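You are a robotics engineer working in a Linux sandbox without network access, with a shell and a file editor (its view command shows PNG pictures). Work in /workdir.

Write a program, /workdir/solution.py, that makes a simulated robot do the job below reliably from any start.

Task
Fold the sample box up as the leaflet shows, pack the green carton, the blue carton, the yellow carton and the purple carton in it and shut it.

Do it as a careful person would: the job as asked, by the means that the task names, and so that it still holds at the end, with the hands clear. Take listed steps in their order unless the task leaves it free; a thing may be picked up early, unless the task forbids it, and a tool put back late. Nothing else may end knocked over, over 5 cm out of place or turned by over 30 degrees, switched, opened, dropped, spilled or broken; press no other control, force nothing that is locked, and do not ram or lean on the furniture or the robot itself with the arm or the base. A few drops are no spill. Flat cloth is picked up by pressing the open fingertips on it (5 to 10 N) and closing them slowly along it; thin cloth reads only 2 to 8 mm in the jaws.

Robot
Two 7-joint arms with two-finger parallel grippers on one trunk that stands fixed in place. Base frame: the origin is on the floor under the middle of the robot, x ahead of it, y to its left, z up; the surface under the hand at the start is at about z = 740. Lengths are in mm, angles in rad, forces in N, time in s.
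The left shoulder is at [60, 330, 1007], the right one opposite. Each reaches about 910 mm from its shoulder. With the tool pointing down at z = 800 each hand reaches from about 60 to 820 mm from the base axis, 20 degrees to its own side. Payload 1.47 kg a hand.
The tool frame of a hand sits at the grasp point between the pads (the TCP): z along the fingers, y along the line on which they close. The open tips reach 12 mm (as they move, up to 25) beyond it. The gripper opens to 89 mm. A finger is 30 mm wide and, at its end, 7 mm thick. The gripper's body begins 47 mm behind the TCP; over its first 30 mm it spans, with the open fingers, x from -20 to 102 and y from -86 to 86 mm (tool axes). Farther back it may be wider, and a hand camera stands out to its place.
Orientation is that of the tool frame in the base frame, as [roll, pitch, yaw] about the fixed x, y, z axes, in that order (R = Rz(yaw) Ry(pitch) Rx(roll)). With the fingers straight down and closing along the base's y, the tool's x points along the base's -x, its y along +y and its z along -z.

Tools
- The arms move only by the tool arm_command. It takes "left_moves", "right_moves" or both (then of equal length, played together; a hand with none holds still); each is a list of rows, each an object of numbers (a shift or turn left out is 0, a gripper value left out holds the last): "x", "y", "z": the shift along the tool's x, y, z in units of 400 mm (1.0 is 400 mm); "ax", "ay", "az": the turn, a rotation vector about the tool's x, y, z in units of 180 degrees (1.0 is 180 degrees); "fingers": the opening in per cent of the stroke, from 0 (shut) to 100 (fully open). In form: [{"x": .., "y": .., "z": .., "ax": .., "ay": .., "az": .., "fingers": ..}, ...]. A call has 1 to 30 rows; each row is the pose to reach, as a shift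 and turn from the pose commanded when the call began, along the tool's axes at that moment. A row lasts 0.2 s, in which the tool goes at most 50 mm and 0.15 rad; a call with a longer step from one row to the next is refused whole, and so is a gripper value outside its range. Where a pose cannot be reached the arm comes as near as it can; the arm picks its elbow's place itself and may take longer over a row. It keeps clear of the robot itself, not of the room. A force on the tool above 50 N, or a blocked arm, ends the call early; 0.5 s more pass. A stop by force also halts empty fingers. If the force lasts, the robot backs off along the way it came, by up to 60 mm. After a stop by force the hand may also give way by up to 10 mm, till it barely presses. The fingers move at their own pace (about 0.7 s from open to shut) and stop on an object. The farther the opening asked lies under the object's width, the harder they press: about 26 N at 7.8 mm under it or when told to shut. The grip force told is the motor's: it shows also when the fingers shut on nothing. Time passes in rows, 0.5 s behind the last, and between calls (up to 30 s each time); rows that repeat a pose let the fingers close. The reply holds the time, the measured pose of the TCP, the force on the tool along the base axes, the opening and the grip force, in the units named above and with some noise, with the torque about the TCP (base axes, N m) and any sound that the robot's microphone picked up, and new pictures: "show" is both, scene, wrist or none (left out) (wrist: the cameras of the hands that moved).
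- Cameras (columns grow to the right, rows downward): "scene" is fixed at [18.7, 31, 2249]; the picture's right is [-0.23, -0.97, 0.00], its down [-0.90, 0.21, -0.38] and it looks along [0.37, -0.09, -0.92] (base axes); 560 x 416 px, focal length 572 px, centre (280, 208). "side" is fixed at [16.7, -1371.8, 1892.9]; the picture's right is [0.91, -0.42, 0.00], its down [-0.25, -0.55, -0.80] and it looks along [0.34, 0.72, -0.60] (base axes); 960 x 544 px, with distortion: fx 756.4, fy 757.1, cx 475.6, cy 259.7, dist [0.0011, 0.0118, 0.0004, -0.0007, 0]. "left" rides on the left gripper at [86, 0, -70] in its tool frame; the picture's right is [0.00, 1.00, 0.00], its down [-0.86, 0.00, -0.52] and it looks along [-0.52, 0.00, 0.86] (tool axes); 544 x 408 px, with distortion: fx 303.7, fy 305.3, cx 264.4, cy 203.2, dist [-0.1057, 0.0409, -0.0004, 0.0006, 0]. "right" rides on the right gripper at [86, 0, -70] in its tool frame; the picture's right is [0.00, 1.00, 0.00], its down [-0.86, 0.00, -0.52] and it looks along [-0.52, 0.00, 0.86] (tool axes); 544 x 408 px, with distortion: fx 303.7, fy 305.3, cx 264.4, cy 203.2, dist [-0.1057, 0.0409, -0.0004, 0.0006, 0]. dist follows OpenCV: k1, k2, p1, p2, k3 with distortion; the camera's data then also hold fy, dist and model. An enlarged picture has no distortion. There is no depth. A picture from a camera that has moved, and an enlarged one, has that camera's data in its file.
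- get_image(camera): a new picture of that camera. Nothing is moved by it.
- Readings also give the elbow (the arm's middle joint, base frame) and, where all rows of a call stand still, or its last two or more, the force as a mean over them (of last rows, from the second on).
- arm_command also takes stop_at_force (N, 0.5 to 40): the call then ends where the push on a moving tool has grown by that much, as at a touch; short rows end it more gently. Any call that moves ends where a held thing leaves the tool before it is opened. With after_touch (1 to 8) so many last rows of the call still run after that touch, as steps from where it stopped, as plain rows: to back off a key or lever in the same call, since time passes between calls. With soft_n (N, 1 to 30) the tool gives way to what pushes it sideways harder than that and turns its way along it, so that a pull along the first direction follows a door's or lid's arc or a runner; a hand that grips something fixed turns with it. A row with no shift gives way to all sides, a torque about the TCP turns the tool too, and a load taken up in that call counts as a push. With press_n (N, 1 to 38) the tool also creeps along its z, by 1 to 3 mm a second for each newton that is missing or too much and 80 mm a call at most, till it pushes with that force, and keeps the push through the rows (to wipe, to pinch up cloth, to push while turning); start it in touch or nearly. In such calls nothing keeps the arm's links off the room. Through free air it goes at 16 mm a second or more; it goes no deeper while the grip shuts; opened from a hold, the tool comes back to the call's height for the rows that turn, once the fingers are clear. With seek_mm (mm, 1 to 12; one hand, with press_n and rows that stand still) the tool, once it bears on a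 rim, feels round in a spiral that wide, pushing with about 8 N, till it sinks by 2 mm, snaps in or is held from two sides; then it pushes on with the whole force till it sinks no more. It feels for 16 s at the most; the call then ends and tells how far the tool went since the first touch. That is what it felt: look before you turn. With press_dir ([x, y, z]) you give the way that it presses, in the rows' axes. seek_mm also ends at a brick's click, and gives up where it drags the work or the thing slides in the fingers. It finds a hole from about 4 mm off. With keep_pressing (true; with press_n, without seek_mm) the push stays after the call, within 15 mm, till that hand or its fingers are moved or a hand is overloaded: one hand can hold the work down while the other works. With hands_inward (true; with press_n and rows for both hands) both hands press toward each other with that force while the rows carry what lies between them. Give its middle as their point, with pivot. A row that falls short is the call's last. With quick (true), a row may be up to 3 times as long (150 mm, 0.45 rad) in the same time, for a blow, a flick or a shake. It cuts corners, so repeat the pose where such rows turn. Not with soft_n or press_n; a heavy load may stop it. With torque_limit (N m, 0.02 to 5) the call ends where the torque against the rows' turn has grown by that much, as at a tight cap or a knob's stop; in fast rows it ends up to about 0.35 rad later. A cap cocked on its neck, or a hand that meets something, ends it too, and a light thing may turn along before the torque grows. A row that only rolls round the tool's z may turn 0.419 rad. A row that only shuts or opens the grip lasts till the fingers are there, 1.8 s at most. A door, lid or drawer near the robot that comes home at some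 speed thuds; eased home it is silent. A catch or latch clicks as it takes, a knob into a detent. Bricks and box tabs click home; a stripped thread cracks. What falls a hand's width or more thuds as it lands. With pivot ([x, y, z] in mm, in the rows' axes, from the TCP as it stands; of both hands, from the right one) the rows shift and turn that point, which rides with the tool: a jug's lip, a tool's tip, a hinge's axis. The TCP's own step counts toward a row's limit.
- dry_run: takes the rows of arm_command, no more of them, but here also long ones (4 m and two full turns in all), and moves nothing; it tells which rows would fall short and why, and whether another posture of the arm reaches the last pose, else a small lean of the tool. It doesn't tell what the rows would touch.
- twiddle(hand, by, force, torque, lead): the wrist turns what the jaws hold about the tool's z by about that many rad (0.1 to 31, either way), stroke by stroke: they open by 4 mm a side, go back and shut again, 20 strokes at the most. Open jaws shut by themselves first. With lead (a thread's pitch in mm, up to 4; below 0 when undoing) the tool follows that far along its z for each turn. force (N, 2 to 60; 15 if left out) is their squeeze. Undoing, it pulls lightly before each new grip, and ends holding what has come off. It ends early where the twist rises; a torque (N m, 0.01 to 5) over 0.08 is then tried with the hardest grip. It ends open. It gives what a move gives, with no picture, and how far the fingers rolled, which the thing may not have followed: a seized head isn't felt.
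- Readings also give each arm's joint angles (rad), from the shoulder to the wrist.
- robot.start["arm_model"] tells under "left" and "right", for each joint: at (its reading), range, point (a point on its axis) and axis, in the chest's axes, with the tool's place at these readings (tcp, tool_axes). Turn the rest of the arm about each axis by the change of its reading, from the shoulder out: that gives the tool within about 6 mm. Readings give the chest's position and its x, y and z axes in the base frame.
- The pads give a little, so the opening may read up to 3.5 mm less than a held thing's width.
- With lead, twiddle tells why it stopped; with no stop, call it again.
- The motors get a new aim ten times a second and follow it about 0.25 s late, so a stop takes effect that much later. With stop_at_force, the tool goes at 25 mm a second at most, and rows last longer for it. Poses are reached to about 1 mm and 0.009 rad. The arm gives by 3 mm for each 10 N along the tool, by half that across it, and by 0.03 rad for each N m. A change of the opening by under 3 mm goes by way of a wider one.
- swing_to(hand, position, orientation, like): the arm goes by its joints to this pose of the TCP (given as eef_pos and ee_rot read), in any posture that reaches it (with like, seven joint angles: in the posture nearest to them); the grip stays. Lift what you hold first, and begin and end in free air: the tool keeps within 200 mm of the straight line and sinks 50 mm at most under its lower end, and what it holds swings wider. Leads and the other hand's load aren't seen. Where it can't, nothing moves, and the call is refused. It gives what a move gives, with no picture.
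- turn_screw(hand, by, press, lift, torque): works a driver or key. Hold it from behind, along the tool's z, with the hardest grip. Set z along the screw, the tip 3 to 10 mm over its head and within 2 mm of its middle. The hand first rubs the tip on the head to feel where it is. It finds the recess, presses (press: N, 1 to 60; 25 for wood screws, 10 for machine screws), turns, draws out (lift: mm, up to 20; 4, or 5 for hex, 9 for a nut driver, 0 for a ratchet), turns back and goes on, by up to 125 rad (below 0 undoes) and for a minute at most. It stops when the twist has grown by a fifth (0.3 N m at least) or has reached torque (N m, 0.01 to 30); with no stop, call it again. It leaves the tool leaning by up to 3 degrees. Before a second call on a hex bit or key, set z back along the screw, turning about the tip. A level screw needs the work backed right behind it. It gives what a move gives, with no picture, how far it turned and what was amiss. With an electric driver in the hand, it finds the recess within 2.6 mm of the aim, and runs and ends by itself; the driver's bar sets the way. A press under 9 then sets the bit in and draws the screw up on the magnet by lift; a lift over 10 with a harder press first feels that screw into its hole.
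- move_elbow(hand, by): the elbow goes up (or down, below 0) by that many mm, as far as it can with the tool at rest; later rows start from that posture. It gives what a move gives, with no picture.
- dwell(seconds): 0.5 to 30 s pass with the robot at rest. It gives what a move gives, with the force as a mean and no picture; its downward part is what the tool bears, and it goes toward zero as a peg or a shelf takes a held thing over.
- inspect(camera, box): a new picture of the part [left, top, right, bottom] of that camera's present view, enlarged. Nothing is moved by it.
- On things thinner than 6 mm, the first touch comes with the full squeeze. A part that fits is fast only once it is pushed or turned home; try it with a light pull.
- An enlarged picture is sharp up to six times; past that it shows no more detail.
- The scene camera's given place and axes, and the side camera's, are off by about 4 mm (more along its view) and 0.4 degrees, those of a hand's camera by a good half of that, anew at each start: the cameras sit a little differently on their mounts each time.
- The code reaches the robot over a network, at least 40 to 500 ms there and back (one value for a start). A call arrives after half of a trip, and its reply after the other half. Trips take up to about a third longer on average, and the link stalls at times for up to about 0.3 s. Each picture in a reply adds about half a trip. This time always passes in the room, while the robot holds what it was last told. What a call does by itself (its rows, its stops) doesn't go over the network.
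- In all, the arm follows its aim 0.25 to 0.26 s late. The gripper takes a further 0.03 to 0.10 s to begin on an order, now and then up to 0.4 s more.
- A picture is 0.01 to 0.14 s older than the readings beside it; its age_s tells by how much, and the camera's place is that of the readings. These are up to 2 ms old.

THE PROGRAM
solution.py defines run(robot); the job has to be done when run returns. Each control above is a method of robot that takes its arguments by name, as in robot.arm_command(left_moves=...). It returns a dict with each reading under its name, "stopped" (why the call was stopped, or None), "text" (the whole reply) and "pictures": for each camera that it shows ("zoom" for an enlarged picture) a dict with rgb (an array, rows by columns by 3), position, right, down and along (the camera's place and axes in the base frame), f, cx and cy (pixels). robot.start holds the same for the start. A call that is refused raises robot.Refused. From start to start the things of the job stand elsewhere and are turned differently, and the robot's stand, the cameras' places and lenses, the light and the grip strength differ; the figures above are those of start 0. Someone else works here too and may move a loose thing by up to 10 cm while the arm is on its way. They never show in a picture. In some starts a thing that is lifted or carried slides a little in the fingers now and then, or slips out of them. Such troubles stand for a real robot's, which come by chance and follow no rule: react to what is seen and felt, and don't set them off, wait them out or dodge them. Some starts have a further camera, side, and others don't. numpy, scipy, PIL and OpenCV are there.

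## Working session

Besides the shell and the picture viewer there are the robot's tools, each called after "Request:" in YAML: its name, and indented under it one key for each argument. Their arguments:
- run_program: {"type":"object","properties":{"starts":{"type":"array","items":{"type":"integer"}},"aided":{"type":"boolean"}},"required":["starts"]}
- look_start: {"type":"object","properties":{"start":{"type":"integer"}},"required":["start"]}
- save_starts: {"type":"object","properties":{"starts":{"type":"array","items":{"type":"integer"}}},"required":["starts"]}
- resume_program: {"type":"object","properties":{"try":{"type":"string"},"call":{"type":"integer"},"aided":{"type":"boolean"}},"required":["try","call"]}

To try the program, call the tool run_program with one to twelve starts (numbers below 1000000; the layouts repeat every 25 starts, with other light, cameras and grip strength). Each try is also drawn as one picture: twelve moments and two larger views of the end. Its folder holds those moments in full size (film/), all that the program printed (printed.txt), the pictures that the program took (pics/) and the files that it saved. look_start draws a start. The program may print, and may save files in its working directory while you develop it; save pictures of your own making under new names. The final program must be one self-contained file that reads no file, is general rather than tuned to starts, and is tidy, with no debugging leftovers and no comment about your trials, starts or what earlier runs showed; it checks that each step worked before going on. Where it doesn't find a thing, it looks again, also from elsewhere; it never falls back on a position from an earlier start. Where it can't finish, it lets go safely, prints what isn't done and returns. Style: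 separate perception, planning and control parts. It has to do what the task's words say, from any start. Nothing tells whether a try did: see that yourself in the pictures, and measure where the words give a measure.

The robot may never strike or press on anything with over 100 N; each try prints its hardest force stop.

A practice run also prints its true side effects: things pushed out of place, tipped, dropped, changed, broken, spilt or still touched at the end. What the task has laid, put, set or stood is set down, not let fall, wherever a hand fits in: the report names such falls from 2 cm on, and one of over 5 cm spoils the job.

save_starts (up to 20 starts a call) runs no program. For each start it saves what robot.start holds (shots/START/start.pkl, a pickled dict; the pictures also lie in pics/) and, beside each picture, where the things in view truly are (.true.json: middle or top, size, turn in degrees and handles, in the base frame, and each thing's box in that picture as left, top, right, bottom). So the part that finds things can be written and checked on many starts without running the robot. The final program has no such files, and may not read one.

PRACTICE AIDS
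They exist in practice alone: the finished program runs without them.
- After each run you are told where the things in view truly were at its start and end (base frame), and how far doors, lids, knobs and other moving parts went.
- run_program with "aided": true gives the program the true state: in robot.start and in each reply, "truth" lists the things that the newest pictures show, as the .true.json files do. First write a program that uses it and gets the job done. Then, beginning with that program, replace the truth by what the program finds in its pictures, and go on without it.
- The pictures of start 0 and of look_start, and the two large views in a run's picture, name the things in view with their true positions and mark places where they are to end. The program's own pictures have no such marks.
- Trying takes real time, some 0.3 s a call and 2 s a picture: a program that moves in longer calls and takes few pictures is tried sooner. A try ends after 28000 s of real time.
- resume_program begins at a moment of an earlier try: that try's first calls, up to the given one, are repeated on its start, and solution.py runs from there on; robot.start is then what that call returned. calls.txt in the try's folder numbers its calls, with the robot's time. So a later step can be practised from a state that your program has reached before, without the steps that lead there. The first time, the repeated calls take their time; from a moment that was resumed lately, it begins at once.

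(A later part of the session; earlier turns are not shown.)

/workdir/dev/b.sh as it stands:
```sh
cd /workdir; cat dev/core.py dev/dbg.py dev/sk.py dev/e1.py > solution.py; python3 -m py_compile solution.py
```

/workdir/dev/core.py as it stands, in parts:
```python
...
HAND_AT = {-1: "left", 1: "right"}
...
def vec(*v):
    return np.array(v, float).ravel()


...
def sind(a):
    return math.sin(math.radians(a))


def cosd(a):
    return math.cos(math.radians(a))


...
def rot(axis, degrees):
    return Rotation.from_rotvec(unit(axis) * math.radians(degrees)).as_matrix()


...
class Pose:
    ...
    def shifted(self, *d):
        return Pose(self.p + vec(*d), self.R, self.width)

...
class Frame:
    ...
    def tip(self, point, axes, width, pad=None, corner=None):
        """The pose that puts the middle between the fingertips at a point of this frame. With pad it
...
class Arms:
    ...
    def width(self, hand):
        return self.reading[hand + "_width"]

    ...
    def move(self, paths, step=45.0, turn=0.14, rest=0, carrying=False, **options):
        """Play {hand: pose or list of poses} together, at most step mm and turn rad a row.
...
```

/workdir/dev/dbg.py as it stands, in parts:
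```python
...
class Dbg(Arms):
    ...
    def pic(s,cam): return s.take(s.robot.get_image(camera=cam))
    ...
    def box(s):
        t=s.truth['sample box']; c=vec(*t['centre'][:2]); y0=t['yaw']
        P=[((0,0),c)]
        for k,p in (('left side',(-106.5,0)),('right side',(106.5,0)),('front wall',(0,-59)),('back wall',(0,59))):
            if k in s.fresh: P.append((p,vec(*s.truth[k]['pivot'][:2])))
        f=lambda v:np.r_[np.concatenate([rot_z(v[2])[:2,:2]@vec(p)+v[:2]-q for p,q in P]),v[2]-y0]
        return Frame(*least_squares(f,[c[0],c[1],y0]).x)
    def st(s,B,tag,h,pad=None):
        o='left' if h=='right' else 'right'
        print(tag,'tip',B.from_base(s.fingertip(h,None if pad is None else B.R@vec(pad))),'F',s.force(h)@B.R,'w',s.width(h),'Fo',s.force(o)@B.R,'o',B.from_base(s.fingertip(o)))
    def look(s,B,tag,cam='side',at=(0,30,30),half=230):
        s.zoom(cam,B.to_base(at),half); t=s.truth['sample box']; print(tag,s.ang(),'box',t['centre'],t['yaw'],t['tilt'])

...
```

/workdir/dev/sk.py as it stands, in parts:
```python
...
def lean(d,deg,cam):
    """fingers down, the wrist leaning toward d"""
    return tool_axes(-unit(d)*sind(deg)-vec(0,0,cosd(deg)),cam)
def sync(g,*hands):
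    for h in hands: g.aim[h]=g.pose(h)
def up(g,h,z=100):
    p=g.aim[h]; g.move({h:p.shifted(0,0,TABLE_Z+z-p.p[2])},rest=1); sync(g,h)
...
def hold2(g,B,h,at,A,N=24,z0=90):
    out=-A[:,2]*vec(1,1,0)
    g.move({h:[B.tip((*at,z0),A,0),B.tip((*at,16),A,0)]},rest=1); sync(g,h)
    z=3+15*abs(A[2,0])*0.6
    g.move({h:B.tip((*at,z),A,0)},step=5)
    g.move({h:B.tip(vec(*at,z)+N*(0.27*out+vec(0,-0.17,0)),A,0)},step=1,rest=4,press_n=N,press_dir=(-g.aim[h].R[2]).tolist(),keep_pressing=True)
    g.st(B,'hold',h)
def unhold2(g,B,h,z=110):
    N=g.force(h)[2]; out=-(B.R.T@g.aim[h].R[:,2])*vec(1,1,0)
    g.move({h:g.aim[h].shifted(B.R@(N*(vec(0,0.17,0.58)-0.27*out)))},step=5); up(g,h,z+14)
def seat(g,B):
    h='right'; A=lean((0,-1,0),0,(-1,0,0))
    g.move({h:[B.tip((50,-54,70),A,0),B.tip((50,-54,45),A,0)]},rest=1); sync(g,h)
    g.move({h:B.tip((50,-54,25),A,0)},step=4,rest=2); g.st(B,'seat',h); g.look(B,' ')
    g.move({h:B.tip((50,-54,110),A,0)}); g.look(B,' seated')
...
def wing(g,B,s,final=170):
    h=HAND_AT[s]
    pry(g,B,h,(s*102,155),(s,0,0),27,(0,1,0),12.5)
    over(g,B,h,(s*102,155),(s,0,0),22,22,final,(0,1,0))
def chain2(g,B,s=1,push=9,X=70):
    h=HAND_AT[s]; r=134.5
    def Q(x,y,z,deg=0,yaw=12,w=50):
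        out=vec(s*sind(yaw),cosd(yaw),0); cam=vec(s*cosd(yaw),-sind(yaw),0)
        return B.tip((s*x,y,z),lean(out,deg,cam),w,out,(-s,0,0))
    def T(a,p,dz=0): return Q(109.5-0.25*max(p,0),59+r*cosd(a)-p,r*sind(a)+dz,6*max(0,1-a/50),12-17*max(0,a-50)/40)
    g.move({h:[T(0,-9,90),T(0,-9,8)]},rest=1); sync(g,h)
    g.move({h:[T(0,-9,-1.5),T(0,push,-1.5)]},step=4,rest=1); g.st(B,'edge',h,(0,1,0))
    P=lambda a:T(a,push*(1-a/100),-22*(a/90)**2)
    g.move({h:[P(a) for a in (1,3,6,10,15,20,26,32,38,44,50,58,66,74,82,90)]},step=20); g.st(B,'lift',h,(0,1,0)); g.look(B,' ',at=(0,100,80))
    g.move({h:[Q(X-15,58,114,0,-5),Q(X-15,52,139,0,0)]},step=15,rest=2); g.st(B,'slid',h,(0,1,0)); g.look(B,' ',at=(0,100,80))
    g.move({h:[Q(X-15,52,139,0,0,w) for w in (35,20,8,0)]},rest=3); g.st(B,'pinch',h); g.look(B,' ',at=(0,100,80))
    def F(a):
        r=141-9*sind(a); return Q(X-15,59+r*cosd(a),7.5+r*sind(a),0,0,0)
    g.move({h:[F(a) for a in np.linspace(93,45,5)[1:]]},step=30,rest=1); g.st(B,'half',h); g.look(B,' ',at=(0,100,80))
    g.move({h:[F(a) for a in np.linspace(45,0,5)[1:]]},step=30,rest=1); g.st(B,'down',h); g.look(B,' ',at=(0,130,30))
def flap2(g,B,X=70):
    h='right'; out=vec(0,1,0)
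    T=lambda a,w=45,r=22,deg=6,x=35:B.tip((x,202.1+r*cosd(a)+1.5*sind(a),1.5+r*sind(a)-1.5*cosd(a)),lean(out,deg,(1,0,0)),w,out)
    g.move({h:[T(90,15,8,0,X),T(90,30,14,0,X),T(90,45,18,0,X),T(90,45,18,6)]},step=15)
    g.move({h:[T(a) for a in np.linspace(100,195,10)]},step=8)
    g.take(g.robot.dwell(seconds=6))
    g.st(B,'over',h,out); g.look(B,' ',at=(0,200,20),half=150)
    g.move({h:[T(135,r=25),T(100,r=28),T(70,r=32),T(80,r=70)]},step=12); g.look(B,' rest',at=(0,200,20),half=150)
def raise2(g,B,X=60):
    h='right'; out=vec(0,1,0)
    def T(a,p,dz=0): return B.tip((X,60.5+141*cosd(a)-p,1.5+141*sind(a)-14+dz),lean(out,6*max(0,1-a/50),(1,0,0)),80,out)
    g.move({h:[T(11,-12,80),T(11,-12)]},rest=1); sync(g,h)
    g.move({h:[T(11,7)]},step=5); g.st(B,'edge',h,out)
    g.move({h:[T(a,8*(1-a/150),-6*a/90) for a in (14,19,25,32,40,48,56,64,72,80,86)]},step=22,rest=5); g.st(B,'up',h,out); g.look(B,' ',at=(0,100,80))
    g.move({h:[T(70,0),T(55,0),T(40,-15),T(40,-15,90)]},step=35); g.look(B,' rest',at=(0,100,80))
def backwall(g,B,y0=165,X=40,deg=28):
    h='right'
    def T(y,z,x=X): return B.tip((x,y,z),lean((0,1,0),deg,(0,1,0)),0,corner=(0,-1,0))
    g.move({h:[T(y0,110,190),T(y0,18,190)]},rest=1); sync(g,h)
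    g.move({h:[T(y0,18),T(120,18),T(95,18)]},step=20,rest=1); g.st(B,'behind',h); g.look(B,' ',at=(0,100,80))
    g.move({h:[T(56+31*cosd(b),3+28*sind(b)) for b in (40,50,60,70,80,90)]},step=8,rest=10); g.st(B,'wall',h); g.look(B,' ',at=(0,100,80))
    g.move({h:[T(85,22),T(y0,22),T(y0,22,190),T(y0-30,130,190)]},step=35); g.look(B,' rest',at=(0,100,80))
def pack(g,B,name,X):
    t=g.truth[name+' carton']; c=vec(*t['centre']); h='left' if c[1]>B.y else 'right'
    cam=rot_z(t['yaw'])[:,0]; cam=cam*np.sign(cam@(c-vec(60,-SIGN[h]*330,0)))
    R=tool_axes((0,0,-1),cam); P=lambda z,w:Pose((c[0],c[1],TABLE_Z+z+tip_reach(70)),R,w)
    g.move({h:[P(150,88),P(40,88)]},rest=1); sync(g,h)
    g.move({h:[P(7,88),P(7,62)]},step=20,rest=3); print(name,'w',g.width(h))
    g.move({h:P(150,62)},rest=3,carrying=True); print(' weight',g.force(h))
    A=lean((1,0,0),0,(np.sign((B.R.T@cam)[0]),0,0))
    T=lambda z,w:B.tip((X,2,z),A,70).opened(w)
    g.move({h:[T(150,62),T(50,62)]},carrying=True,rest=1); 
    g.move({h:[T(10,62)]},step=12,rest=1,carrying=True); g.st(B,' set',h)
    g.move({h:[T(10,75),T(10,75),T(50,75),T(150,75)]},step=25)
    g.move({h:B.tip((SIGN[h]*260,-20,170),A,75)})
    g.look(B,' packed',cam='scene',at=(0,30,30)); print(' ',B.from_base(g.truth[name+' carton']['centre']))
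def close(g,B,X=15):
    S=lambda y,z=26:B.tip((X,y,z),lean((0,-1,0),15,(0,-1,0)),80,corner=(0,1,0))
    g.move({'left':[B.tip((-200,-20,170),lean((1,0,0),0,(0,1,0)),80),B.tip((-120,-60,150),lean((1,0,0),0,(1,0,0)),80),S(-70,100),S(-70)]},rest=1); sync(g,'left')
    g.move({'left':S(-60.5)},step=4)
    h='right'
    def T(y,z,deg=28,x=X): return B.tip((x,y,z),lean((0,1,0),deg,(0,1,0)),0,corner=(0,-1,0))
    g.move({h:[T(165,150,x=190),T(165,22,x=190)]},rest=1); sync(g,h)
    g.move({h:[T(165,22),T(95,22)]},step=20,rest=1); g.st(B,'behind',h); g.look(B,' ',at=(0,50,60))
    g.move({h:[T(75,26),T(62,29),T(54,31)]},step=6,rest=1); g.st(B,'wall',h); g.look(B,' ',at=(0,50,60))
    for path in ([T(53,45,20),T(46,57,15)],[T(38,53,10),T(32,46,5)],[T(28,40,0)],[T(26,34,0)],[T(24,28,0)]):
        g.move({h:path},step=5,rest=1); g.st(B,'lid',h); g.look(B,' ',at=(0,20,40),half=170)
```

View /workdir/dev/m1.png

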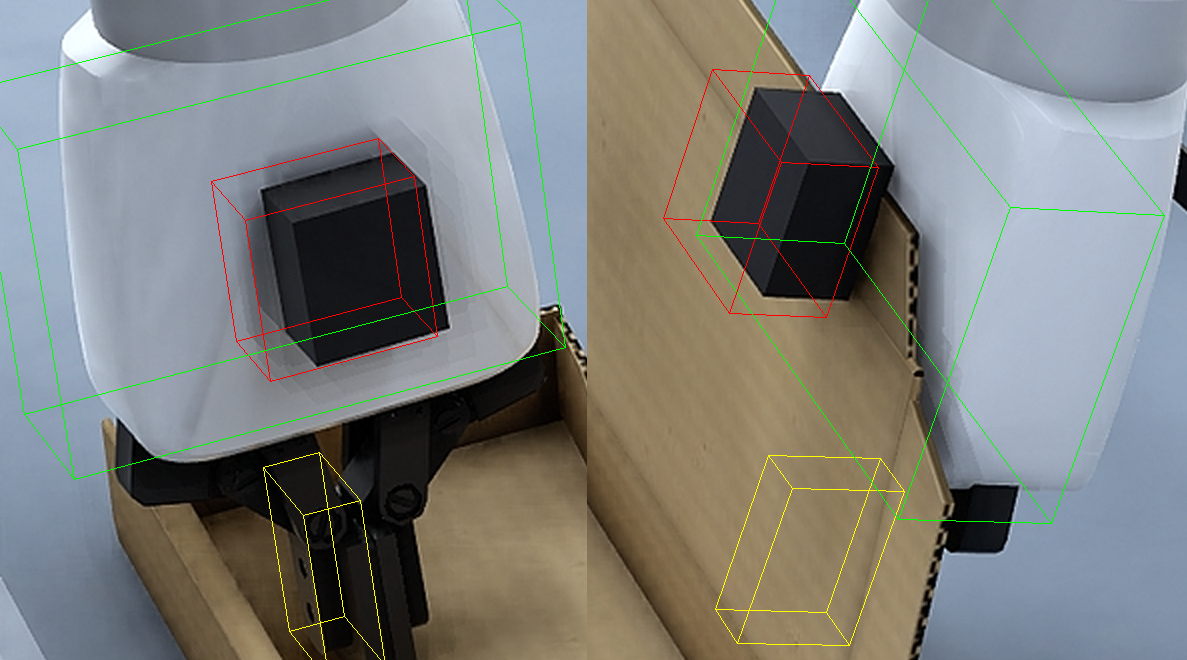

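```bash
cd /workdir
python3 - <<'E'
s=open('dev/sk.py').read()
a=s.index('def chain2'); b=s.index('def flap2')
s=s[:a]+'''def chain2(g,B,s=1,push=9):
    h=HAND_AT[s]; out=vec(s*sind(12),cosd(12),0); cam=vec(s*cosd(12),-sind(12),0); r=134.5
    def Q(x,y,z,deg=0): return B.tip((s*x,y,z),lean(out,deg,cam),50,out,(-s,0,0))
    def T(a,p,dz=0): return Q(109.5-0.25*max(p,0),59+r*cosd(a)-p,r*sind(a)+dz,6*max(0,1-a/50))
    g.move({h:[T(0,-9,90),T(0,-9,8)]},rest=1); sync(g,h)
    g.move({h:[T(0,-9,-1.5),T(0,push,-1.5)]},step=4,rest=1); g.st(B,'edge',h,out)
    P=lambda a:T(a,push*(1-a/100),-18*(a/90)**2)
    g.move({h:[P(a) for a in (1,3,6,10,15,20,26,32,38,44,50,58,66,74,82)]},step=20,rest=2); g.look(B,' lifted',at=(0,100,80))
    g.move({h:[Q(110,130,95),Q(112,160,80),Q(185,165,85)]},step=35); g.look(B,' rest',at=(0,100,80))
def behind(B,y,z,deg=12,x=92):
    A=rot((1,0,0),-deg)@lean((1,0,0),12,(0,1,0))
    return B.tip((x,y,z),A,86,(-1,0,0),(0,-1,0))
def backwall(g,B,y0=180):
    h='right'; T=lambda *a,**k:behind(B,*a,**k)
    g.move({h:[T(y0,110,0,170),T(y0,23,0,170)]},rest=1); sync(g,h)
    g.move({h:[T(y0,23,0),T(130,23,12),T(100,23,20)]},step=25,rest=1); g.st(B,'behind',h,(-1,0,0)); g.look(B,' ',at=(0,100,80))
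    g.move({h:[T(92,25,20),T(83,33,20),T(69,39,16),T(54,40,12)]},step=8,rest=10); g.st(B,'wall',h,(-1,0,0)); g.look(B,' ',at=(0,100,80))
    g.move({h:[T(90,30,20),T(150,30,10),T(160,30,0,170),T(160,150,0,170)]},step=35); g.look(B,' rest',at=(0,100,80))
def flap1(g,B,X=70):
    h='right'; out=vec(0,1,0)
    Q=lambda y,z,w,x=X:B.tip((x,y,z),lean(out,0,(1,0,0)),w,out)
    g.move({h:[Q(190,185,85,170),Q(190,185,85),Q(190,110,85)]},rest=1); sync(g,h)
    g.move({h:[Q(150,112,85),Q(110,120,85),Q(80,128,85),Q(62,132,85)]},step=25,rest=1); g.look(B,' upright',at=(0,100,80))
    g.move({h:[Q(62,132,w) for w in (60,40,20,8,0)]},rest=3); g.st(B,'pinch',h); g.look(B,' ',at=(0,100,80))
    def F(a):
        r=141-17*sind(a)**2; return Q(59+r*cosd(a),9+r*sind(a),0)
    g.move({h:[F(a) for a in np.linspace(88,0,9)[1:]]},step=30,rest=1); g.st(B,'down',h); g.look(B,' ',at=(0,130,30))
'''+s[b:]
a=s.index('def backwall(g,B,y0=165'); b=s.index('def pack')
s=s[:a]+s[b:]
s=s[:s.index('def close')]+'''def stop(g,B,X=38):
    S=lambda y,z=24:B.tip((X,y,z),lean((0,-1,0),15,(0,-1,0)),84,corner=(0,1,0))
    g.move({'left':[B.tip((-200,-20,170),lean((1,0,0),0,(0,1,0)),84),B.tip((-120,-60,150),lean((1,0,0),0,(1,0,0)),84),S(-70,100),S(-70)]},rest=1); sync(g,'left')
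    g.move({'left':S(-60.5)},step=4)
def close(g,B):
    h='right'; T=lambda *a,**k:behind(B,*a,**k); y0=160
    g.move({h:[T(y0,150,0,170),T(y0,23,0,170)]},rest=1); sync(g,h)
    stop(g,B)
    g.move({h:[T(y0,23,0),T(125,23,12),T(100,23,20)]},step=25,rest=1); g.st(B,'behind',h,(-1,0,0)); g.look(B,' ',at=(0,50,60))
    for path in ([T(92,25,20),T(83,33,20),T(69,39,16),T(54,42,12)],[T(45,52,8)],[T(36,50,4)],[T(31,43,0)],[T(28,36,0)],[T(26,28,0)]):
        g.move({h:path},step=6,rest=1); g.st(B,'lid',h,(-1,0,0)); g.look(B,' ',at=(0,20,40),half=170)
'''
open('dev/sk.py','w').write(s)
E
cat > dev/e1.py <<'E'

def run(robot):
    g=Dbg(robot); B=g.box()
    seat(g,B)
    g.move({'right':B.tip((150,0,110),lean((1,0,0),0,(0,1,0)),50)})
    unhold2(g,B,'left'); AL=lean((-1,0,0),12,(-1,0,0))
    hold2(g,B,'left',(-30,-22),AL,32); g.look(B,'held'); B=g.box()
    chain2(g,B); B=g.box(); backwall(g,B); B=g.box(); flap1(g,B)
    if g.width('right')<0.5: return
    unhold2(g,B,'left',110); g.look(B,'free',at=(0,100,30))
    hold2(g,B,'left',(-55,135),AL,34,110); g.look(B,'held',at=(0,100,30))
    flap2(g,B)
    wing(g,B,1,165); g.look(B,'wing',at=(0,100,30))
    hold2(g,B,'right',(50,140),lean((1,0,0),12,(1,0,0)),34,90)
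    unhold2(g,B,'left',90)
    wing(g,B,-1,163); g.look(B,'wing',at=(0,100,30))
    unhold2(g,B,'right',110); up(g,'left',120); g.look(B,'free',at=(0,100,30)); B=g.box()
    hold2(g,B,'left',(-30,-22),AL,32,110); g.look(B,'held'); B=g.box()
    raise2(g,B)
    g.move({'right':B.tip((260,-20,170),lean((1,0,0),0,(0,1,0)),80)})
    unhold2(g,B,'left',150); g.move({'left':g.aim['left'].shifted(0,220,0)}); g.pic('scene'); g.look(B,'free'); B=g.box()
    for name,X in (('green',-64),('blue',-21.5),('yellow',21.5),('purple',64)):
        pack(g,B,name,X); B=g.box()
    print('CLOSE',g.reading['time_s'])
    close(g,B)
E
sh dev/b.sh
```

```text
(no output)
```

Request:
resume_program:
  try: "023_start0"
  call: 97
  aided: true

```text
start 0: the program ran to its end; ended at 463 s after 139 calls; force stops 1, the hardest at 50 N; side effects: sb box front is still touched; sb box back is still touched; sb box right dust is still touched; sb box right side is still touched; picture: runs/031_start0/film.png
truly, at the start (base frame, mm): sample box middle [542.0, 40.0, 742.0], turned 166.0 degrees; green carton middle [721.0, 269.0, 750.0], turned -174.0 degrees; sample box inside top [541.0, 38.0, 743.0], turned 166.0 degrees; blue carton middle [690.0, 185.0, 750.0], turned -108.0 degrees; yellow carton middle [402.0, -325.0, 750.0], turned 160.0 degrees; purple carton middle [534.0, -446.0, 750.0], turned 95.0 degrees; sample box lid flap middle [490.0, -169.0, 742.0], turned to -0.0 degrees (shut 90.0, open 0.0); sample box right lid wing middle [394.0, -78.0, 742.0], turned to 0.0 degrees (shut 90.0, open 0.0); sample box lid middle [506.0, -104.0, 742.0], turned to 0.0 degrees (shut 90.0, open 0.0); sample box back wall middle [523.0, -35.0, 742.0], turned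 to -0.0 degrees (shut 90.0, open 0.0); sample box right back ear middle [403.0, -4.0, 742.0], turned to 0.0 degrees (shut 90.0, open 0.0); sample box left lid wing middle [616.0, -134.0, 742.0], turned to 0.0 degrees (shut 90.0, open 0.0); sample box left back ear middle [643.0, -64.0, 742.0], turned to 0.0 degrees (shut 90.0, open 0.0); sample box right side middle [421.0, 70.0, 742.0], turned to -0.0 degrees (shut 90.0, open 0.0); sample box left side middle [662.0, 10.0, 742.0], turned to -0.0 degrees (shut 90.0, open 0.0); sample box front wall middle [560.0, 114.0, 742.0], turned to -0.0 degrees (shut 90.0, open 0.0)
truly, at the end (base frame, mm): sample box middle [419.0, 25.0, 741.0], turned -104.0 degrees; green carton middle [435.0, 84.0, 753.0], turned -104.0 degrees; blue carton middle [425.0, 45.0, 753.0], turned -104.0 degrees; yellow carton middle [416.0, 4.0, 753.0], turned 76.0 degrees; purple carton middle [404.0, -40.0, 753.0], turned 77.0 degrees; sample box front wall middle [362.0, 39.0, 759.0], turned to 90.8 degrees (shut 90.0, open 0.0); sample box wall top middle [365.0, 38.0, 776.0], turned to 91.5 degrees (shut 90.0, open 0.0); sample box inner wall middle [368.0, 37.0, 759.0], turned to 87.2 degrees (shut 90.0, open 0.0); sample box right back ear middle [443.0, -72.0, 759.0], turned to 114.4 degrees (shut 90.0, open 0.0); sample box right lid wing middle [403.0, -89.0, 810.0], turned to 2.3 degrees (shut 90.0, open 0.0); sample box right side middle [393.0, -79.0, 759.0], turned to 90.2 degrees (shut 90.0, open 0.0); sample box lid flap middle [378.0, 35.0, 839.0], turned to 46.7 degrees (shut 90.0, open 0.0); sample box lid middle [433.0, 21.0, 809.0], turned to 51.4 degrees (shut 90.0, open 0.0); sample box back wall middle [475.0, 11.0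, 759.0], turned to 92.0 degrees (shut 90.0, open 0.0); sample box left lid wing middle [448.0, 122.0, 800.0], turned to 93.1 degrees (shut 90.0, open 0.0); sample box left side middle [444.0, 128.0, 759.0], turned to 90.2 degrees (shut 90.0, open 0.0)
truly, parts that move: sample box lid flap turns from 90 (shut) to 0 (open) degrees: -0 at the start, -6.2 to 88.9 on the way, 46.7 at the end; sample box right lid wing turns from 90 (shut) to 0 (open) degrees: 0 at the start, -0.4 to 8.4 on the way, 2.3 at the end; sample box lid turns from 90 (shut) to 0 (open) degrees: 0 at the start, -0.1 to 61.1 on the way, 51.4 at the end; sample box back wall turns from 90 (shut) to 0 (open) degrees: -0 at the start, -0 to 92.1 on the way, 92 at the end; sample box right back ear turns from 90 (shut) to 0 (open) degrees: 0 at the start, 0 to 114.4 on the way, 114.4 at the end; sample box left lid wing turns from 90 (shut) to 0 (open) degrees: 0 at the start, 0 to 157.7 on the way, 93.1 at the end; sample box left back ear turns from 90 (shut) to 0 (open) degrees: 0 at the start, 0 to 93.5 on the way, 91.6 at the end; sample box right side turns from 90 (shut) to 0 (open) degrees: -0 at the start, -0 to 90.3 on the way, 90.2 at the end
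cked lbe=92 ls=90 bw=21 wt=92 iw=86 fw=89 rs=90 rbe=93 llw=93 rlw=1 box [422.0, 11.0, 741.0] -101.0 0
  [20.2  0.9 13. ]
   ! stops so far: 1, the hardest at 50 N
   ! stops so far: 1, the hardest at 50 N
purple w 69.9
   ! stops so far: 1, the hardest at 50 N
 weight [ 0.5  0.5 -0.8]
   ! stops so far: 1, the hardest at 50 N
   ! stops so far: 1, the hardest at 50 N
 set tip [64.7  1.4 11.1] F [ 0.9 -0.   2.9] w 69.9 Fo [-0.8 -0.7  0.1] o [-261.8  -20.7  168.8]
   ! stops so far: 1, the hardest at 50 N
   ! stops so far: 1, the hardest at 50 N
 packed lbe=92 ls=90 bw=21 wt=92 iw=87 fw=89 rs=90 rbe=90 llw=93 rlw=1 box [422.0, 11.0, 741.0] -101.0 0
  [65.1  1.3 13. ]
CLOSE 434.4
   ! stops so far: 1, the hardest at 50 N
   ! stops so far: 1, the hardest at 50 N
   ! stops so far: 1, the hardest at 50 N
   ! stops so far: 1, the hardest at 50 N
   ! stops so far: 1, the hardest at 50 N
behind tip [ 93.1 122.5  24.9] F [3.3 8.8 7.7] w 87.3 Fo [-1.7 -4.   0.1] o [ 37.3 -77.1  19.8]
  ls=90 bw=10 wt=92 iw=87 fw=90 rs=90 rbe=90 lid=61 rlw=8 lf=49 box [421.0, 23.0, 741.0] -96.0 0
   ! stops so far: 1, the hardest at 50 N
lid tip [92.8 70.6 37.1] F [ 1.2  2.9 -1.5] w 86.1 Fo [-2.5 -3.9  1. ] o [ 38.1 -76.7  20.2]
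  ls=90 bw=91 wt=92 iw=87 fw=89 rs=90 rbe=90 lid=34 rlw=-0 lf=49 box [423.0, 25.0, 743.0] -98.0 1
   ! stops so far: 1, the hardest at 50 N
lid tip [93.3 62.2 49.7] F [ 2.   5.1 -1. ] w 86.5 Fo [-2.3 -5.3 -0.1] o [ 37.8 -77.3  19.3]
  ls=90 bw=91 wt=92 iw=87 fw=91 rs=90 rbe=91 lid=34 rlw=-0 lf=49 box [424.0, 24.0, 749.0] -101.0 7
   ! stops so far: 1, the hardest at 50 N
lid tip [93.4 57.9 50.8] F [3.  8.6 0. ] w 86.7 Fo [-0.7 -9.4 -0.1] o [ 38.5 -80.2  18.7]
  ls=90 bw=91 wt=92 iw=87 fw=91 rs=90 rbe=102 lid=35 rlw=1 lf=49 box [422.0, 23.0, 749.0] -102.0 8
   ! stops so far: 1, the hardest at 50 N
lid tip [93.7 55.5 46. ] F [ 0.8 12.8  2.2] w 86.7 Fo [ -1.1 -13.   -0.2] o [ 38.8 -82.5  18.1]
  ls=90 bw=92 wt=92 iw=87 fw=91 rs=90 rbe=114 lid=36 rlw=3 lf=47 box [420.0, 23.0, 747.0] -103.0 5
   ! stops so far: 1, the hardest at 50 N
lid tip [94.2 54.6 38.7] F [ 1.7 14.9  0.9] w 86.7 Fo [ -0.7 -15.   -0.5] o [ 38.7 -83.5  17.8]
  ls=90 bw=92 wt=92 iw=87 fw=91 rs=90 rbe=114 lid=47 rlw=2 lf=47 box [419.0, 25.0, 743.0] -104.0 2
   ! stops so far: 1, the hardest at 50 N
lid tip [93.  54.5 34.7] F [ 1.1 16.4  5.6] w 88.1 Fo [ -1.9 -15.   -0.4] o [ 38.6 -83.7  17.7]
  bw=92 wt=92 iw=87 fw=91 rs=90 rbe=114 lid=51 llw=93 rlw=2 lf=47 box [419.0, 25.0, 741.0] -104.0 0
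```

```bash
cd /workdir; ls; ls dev runs
```

```text
__pycache__
dev
pics
runs
shots
solution.py
start0
dev:
b.sh
core.py
dbg.py
e1.py
kin.py
lib0.py
m1.png
m2.png
mont.py
orth.py
ortho5.png
sk.py
util.py

runs:
003_start5
004_start11
005_start11
006_start11
007_start11
008_start11
009_start5
010_start11
011_start11
012_start11
013_start11
014_start11
015_start11
016_start11
017_start0
018_start0
019_start0
020_start0
021_start0
022_start0
023_start0
024_start0
025_start0
026_start0
027_start0
028_start0
029_start0
030_start0
031_start0
```

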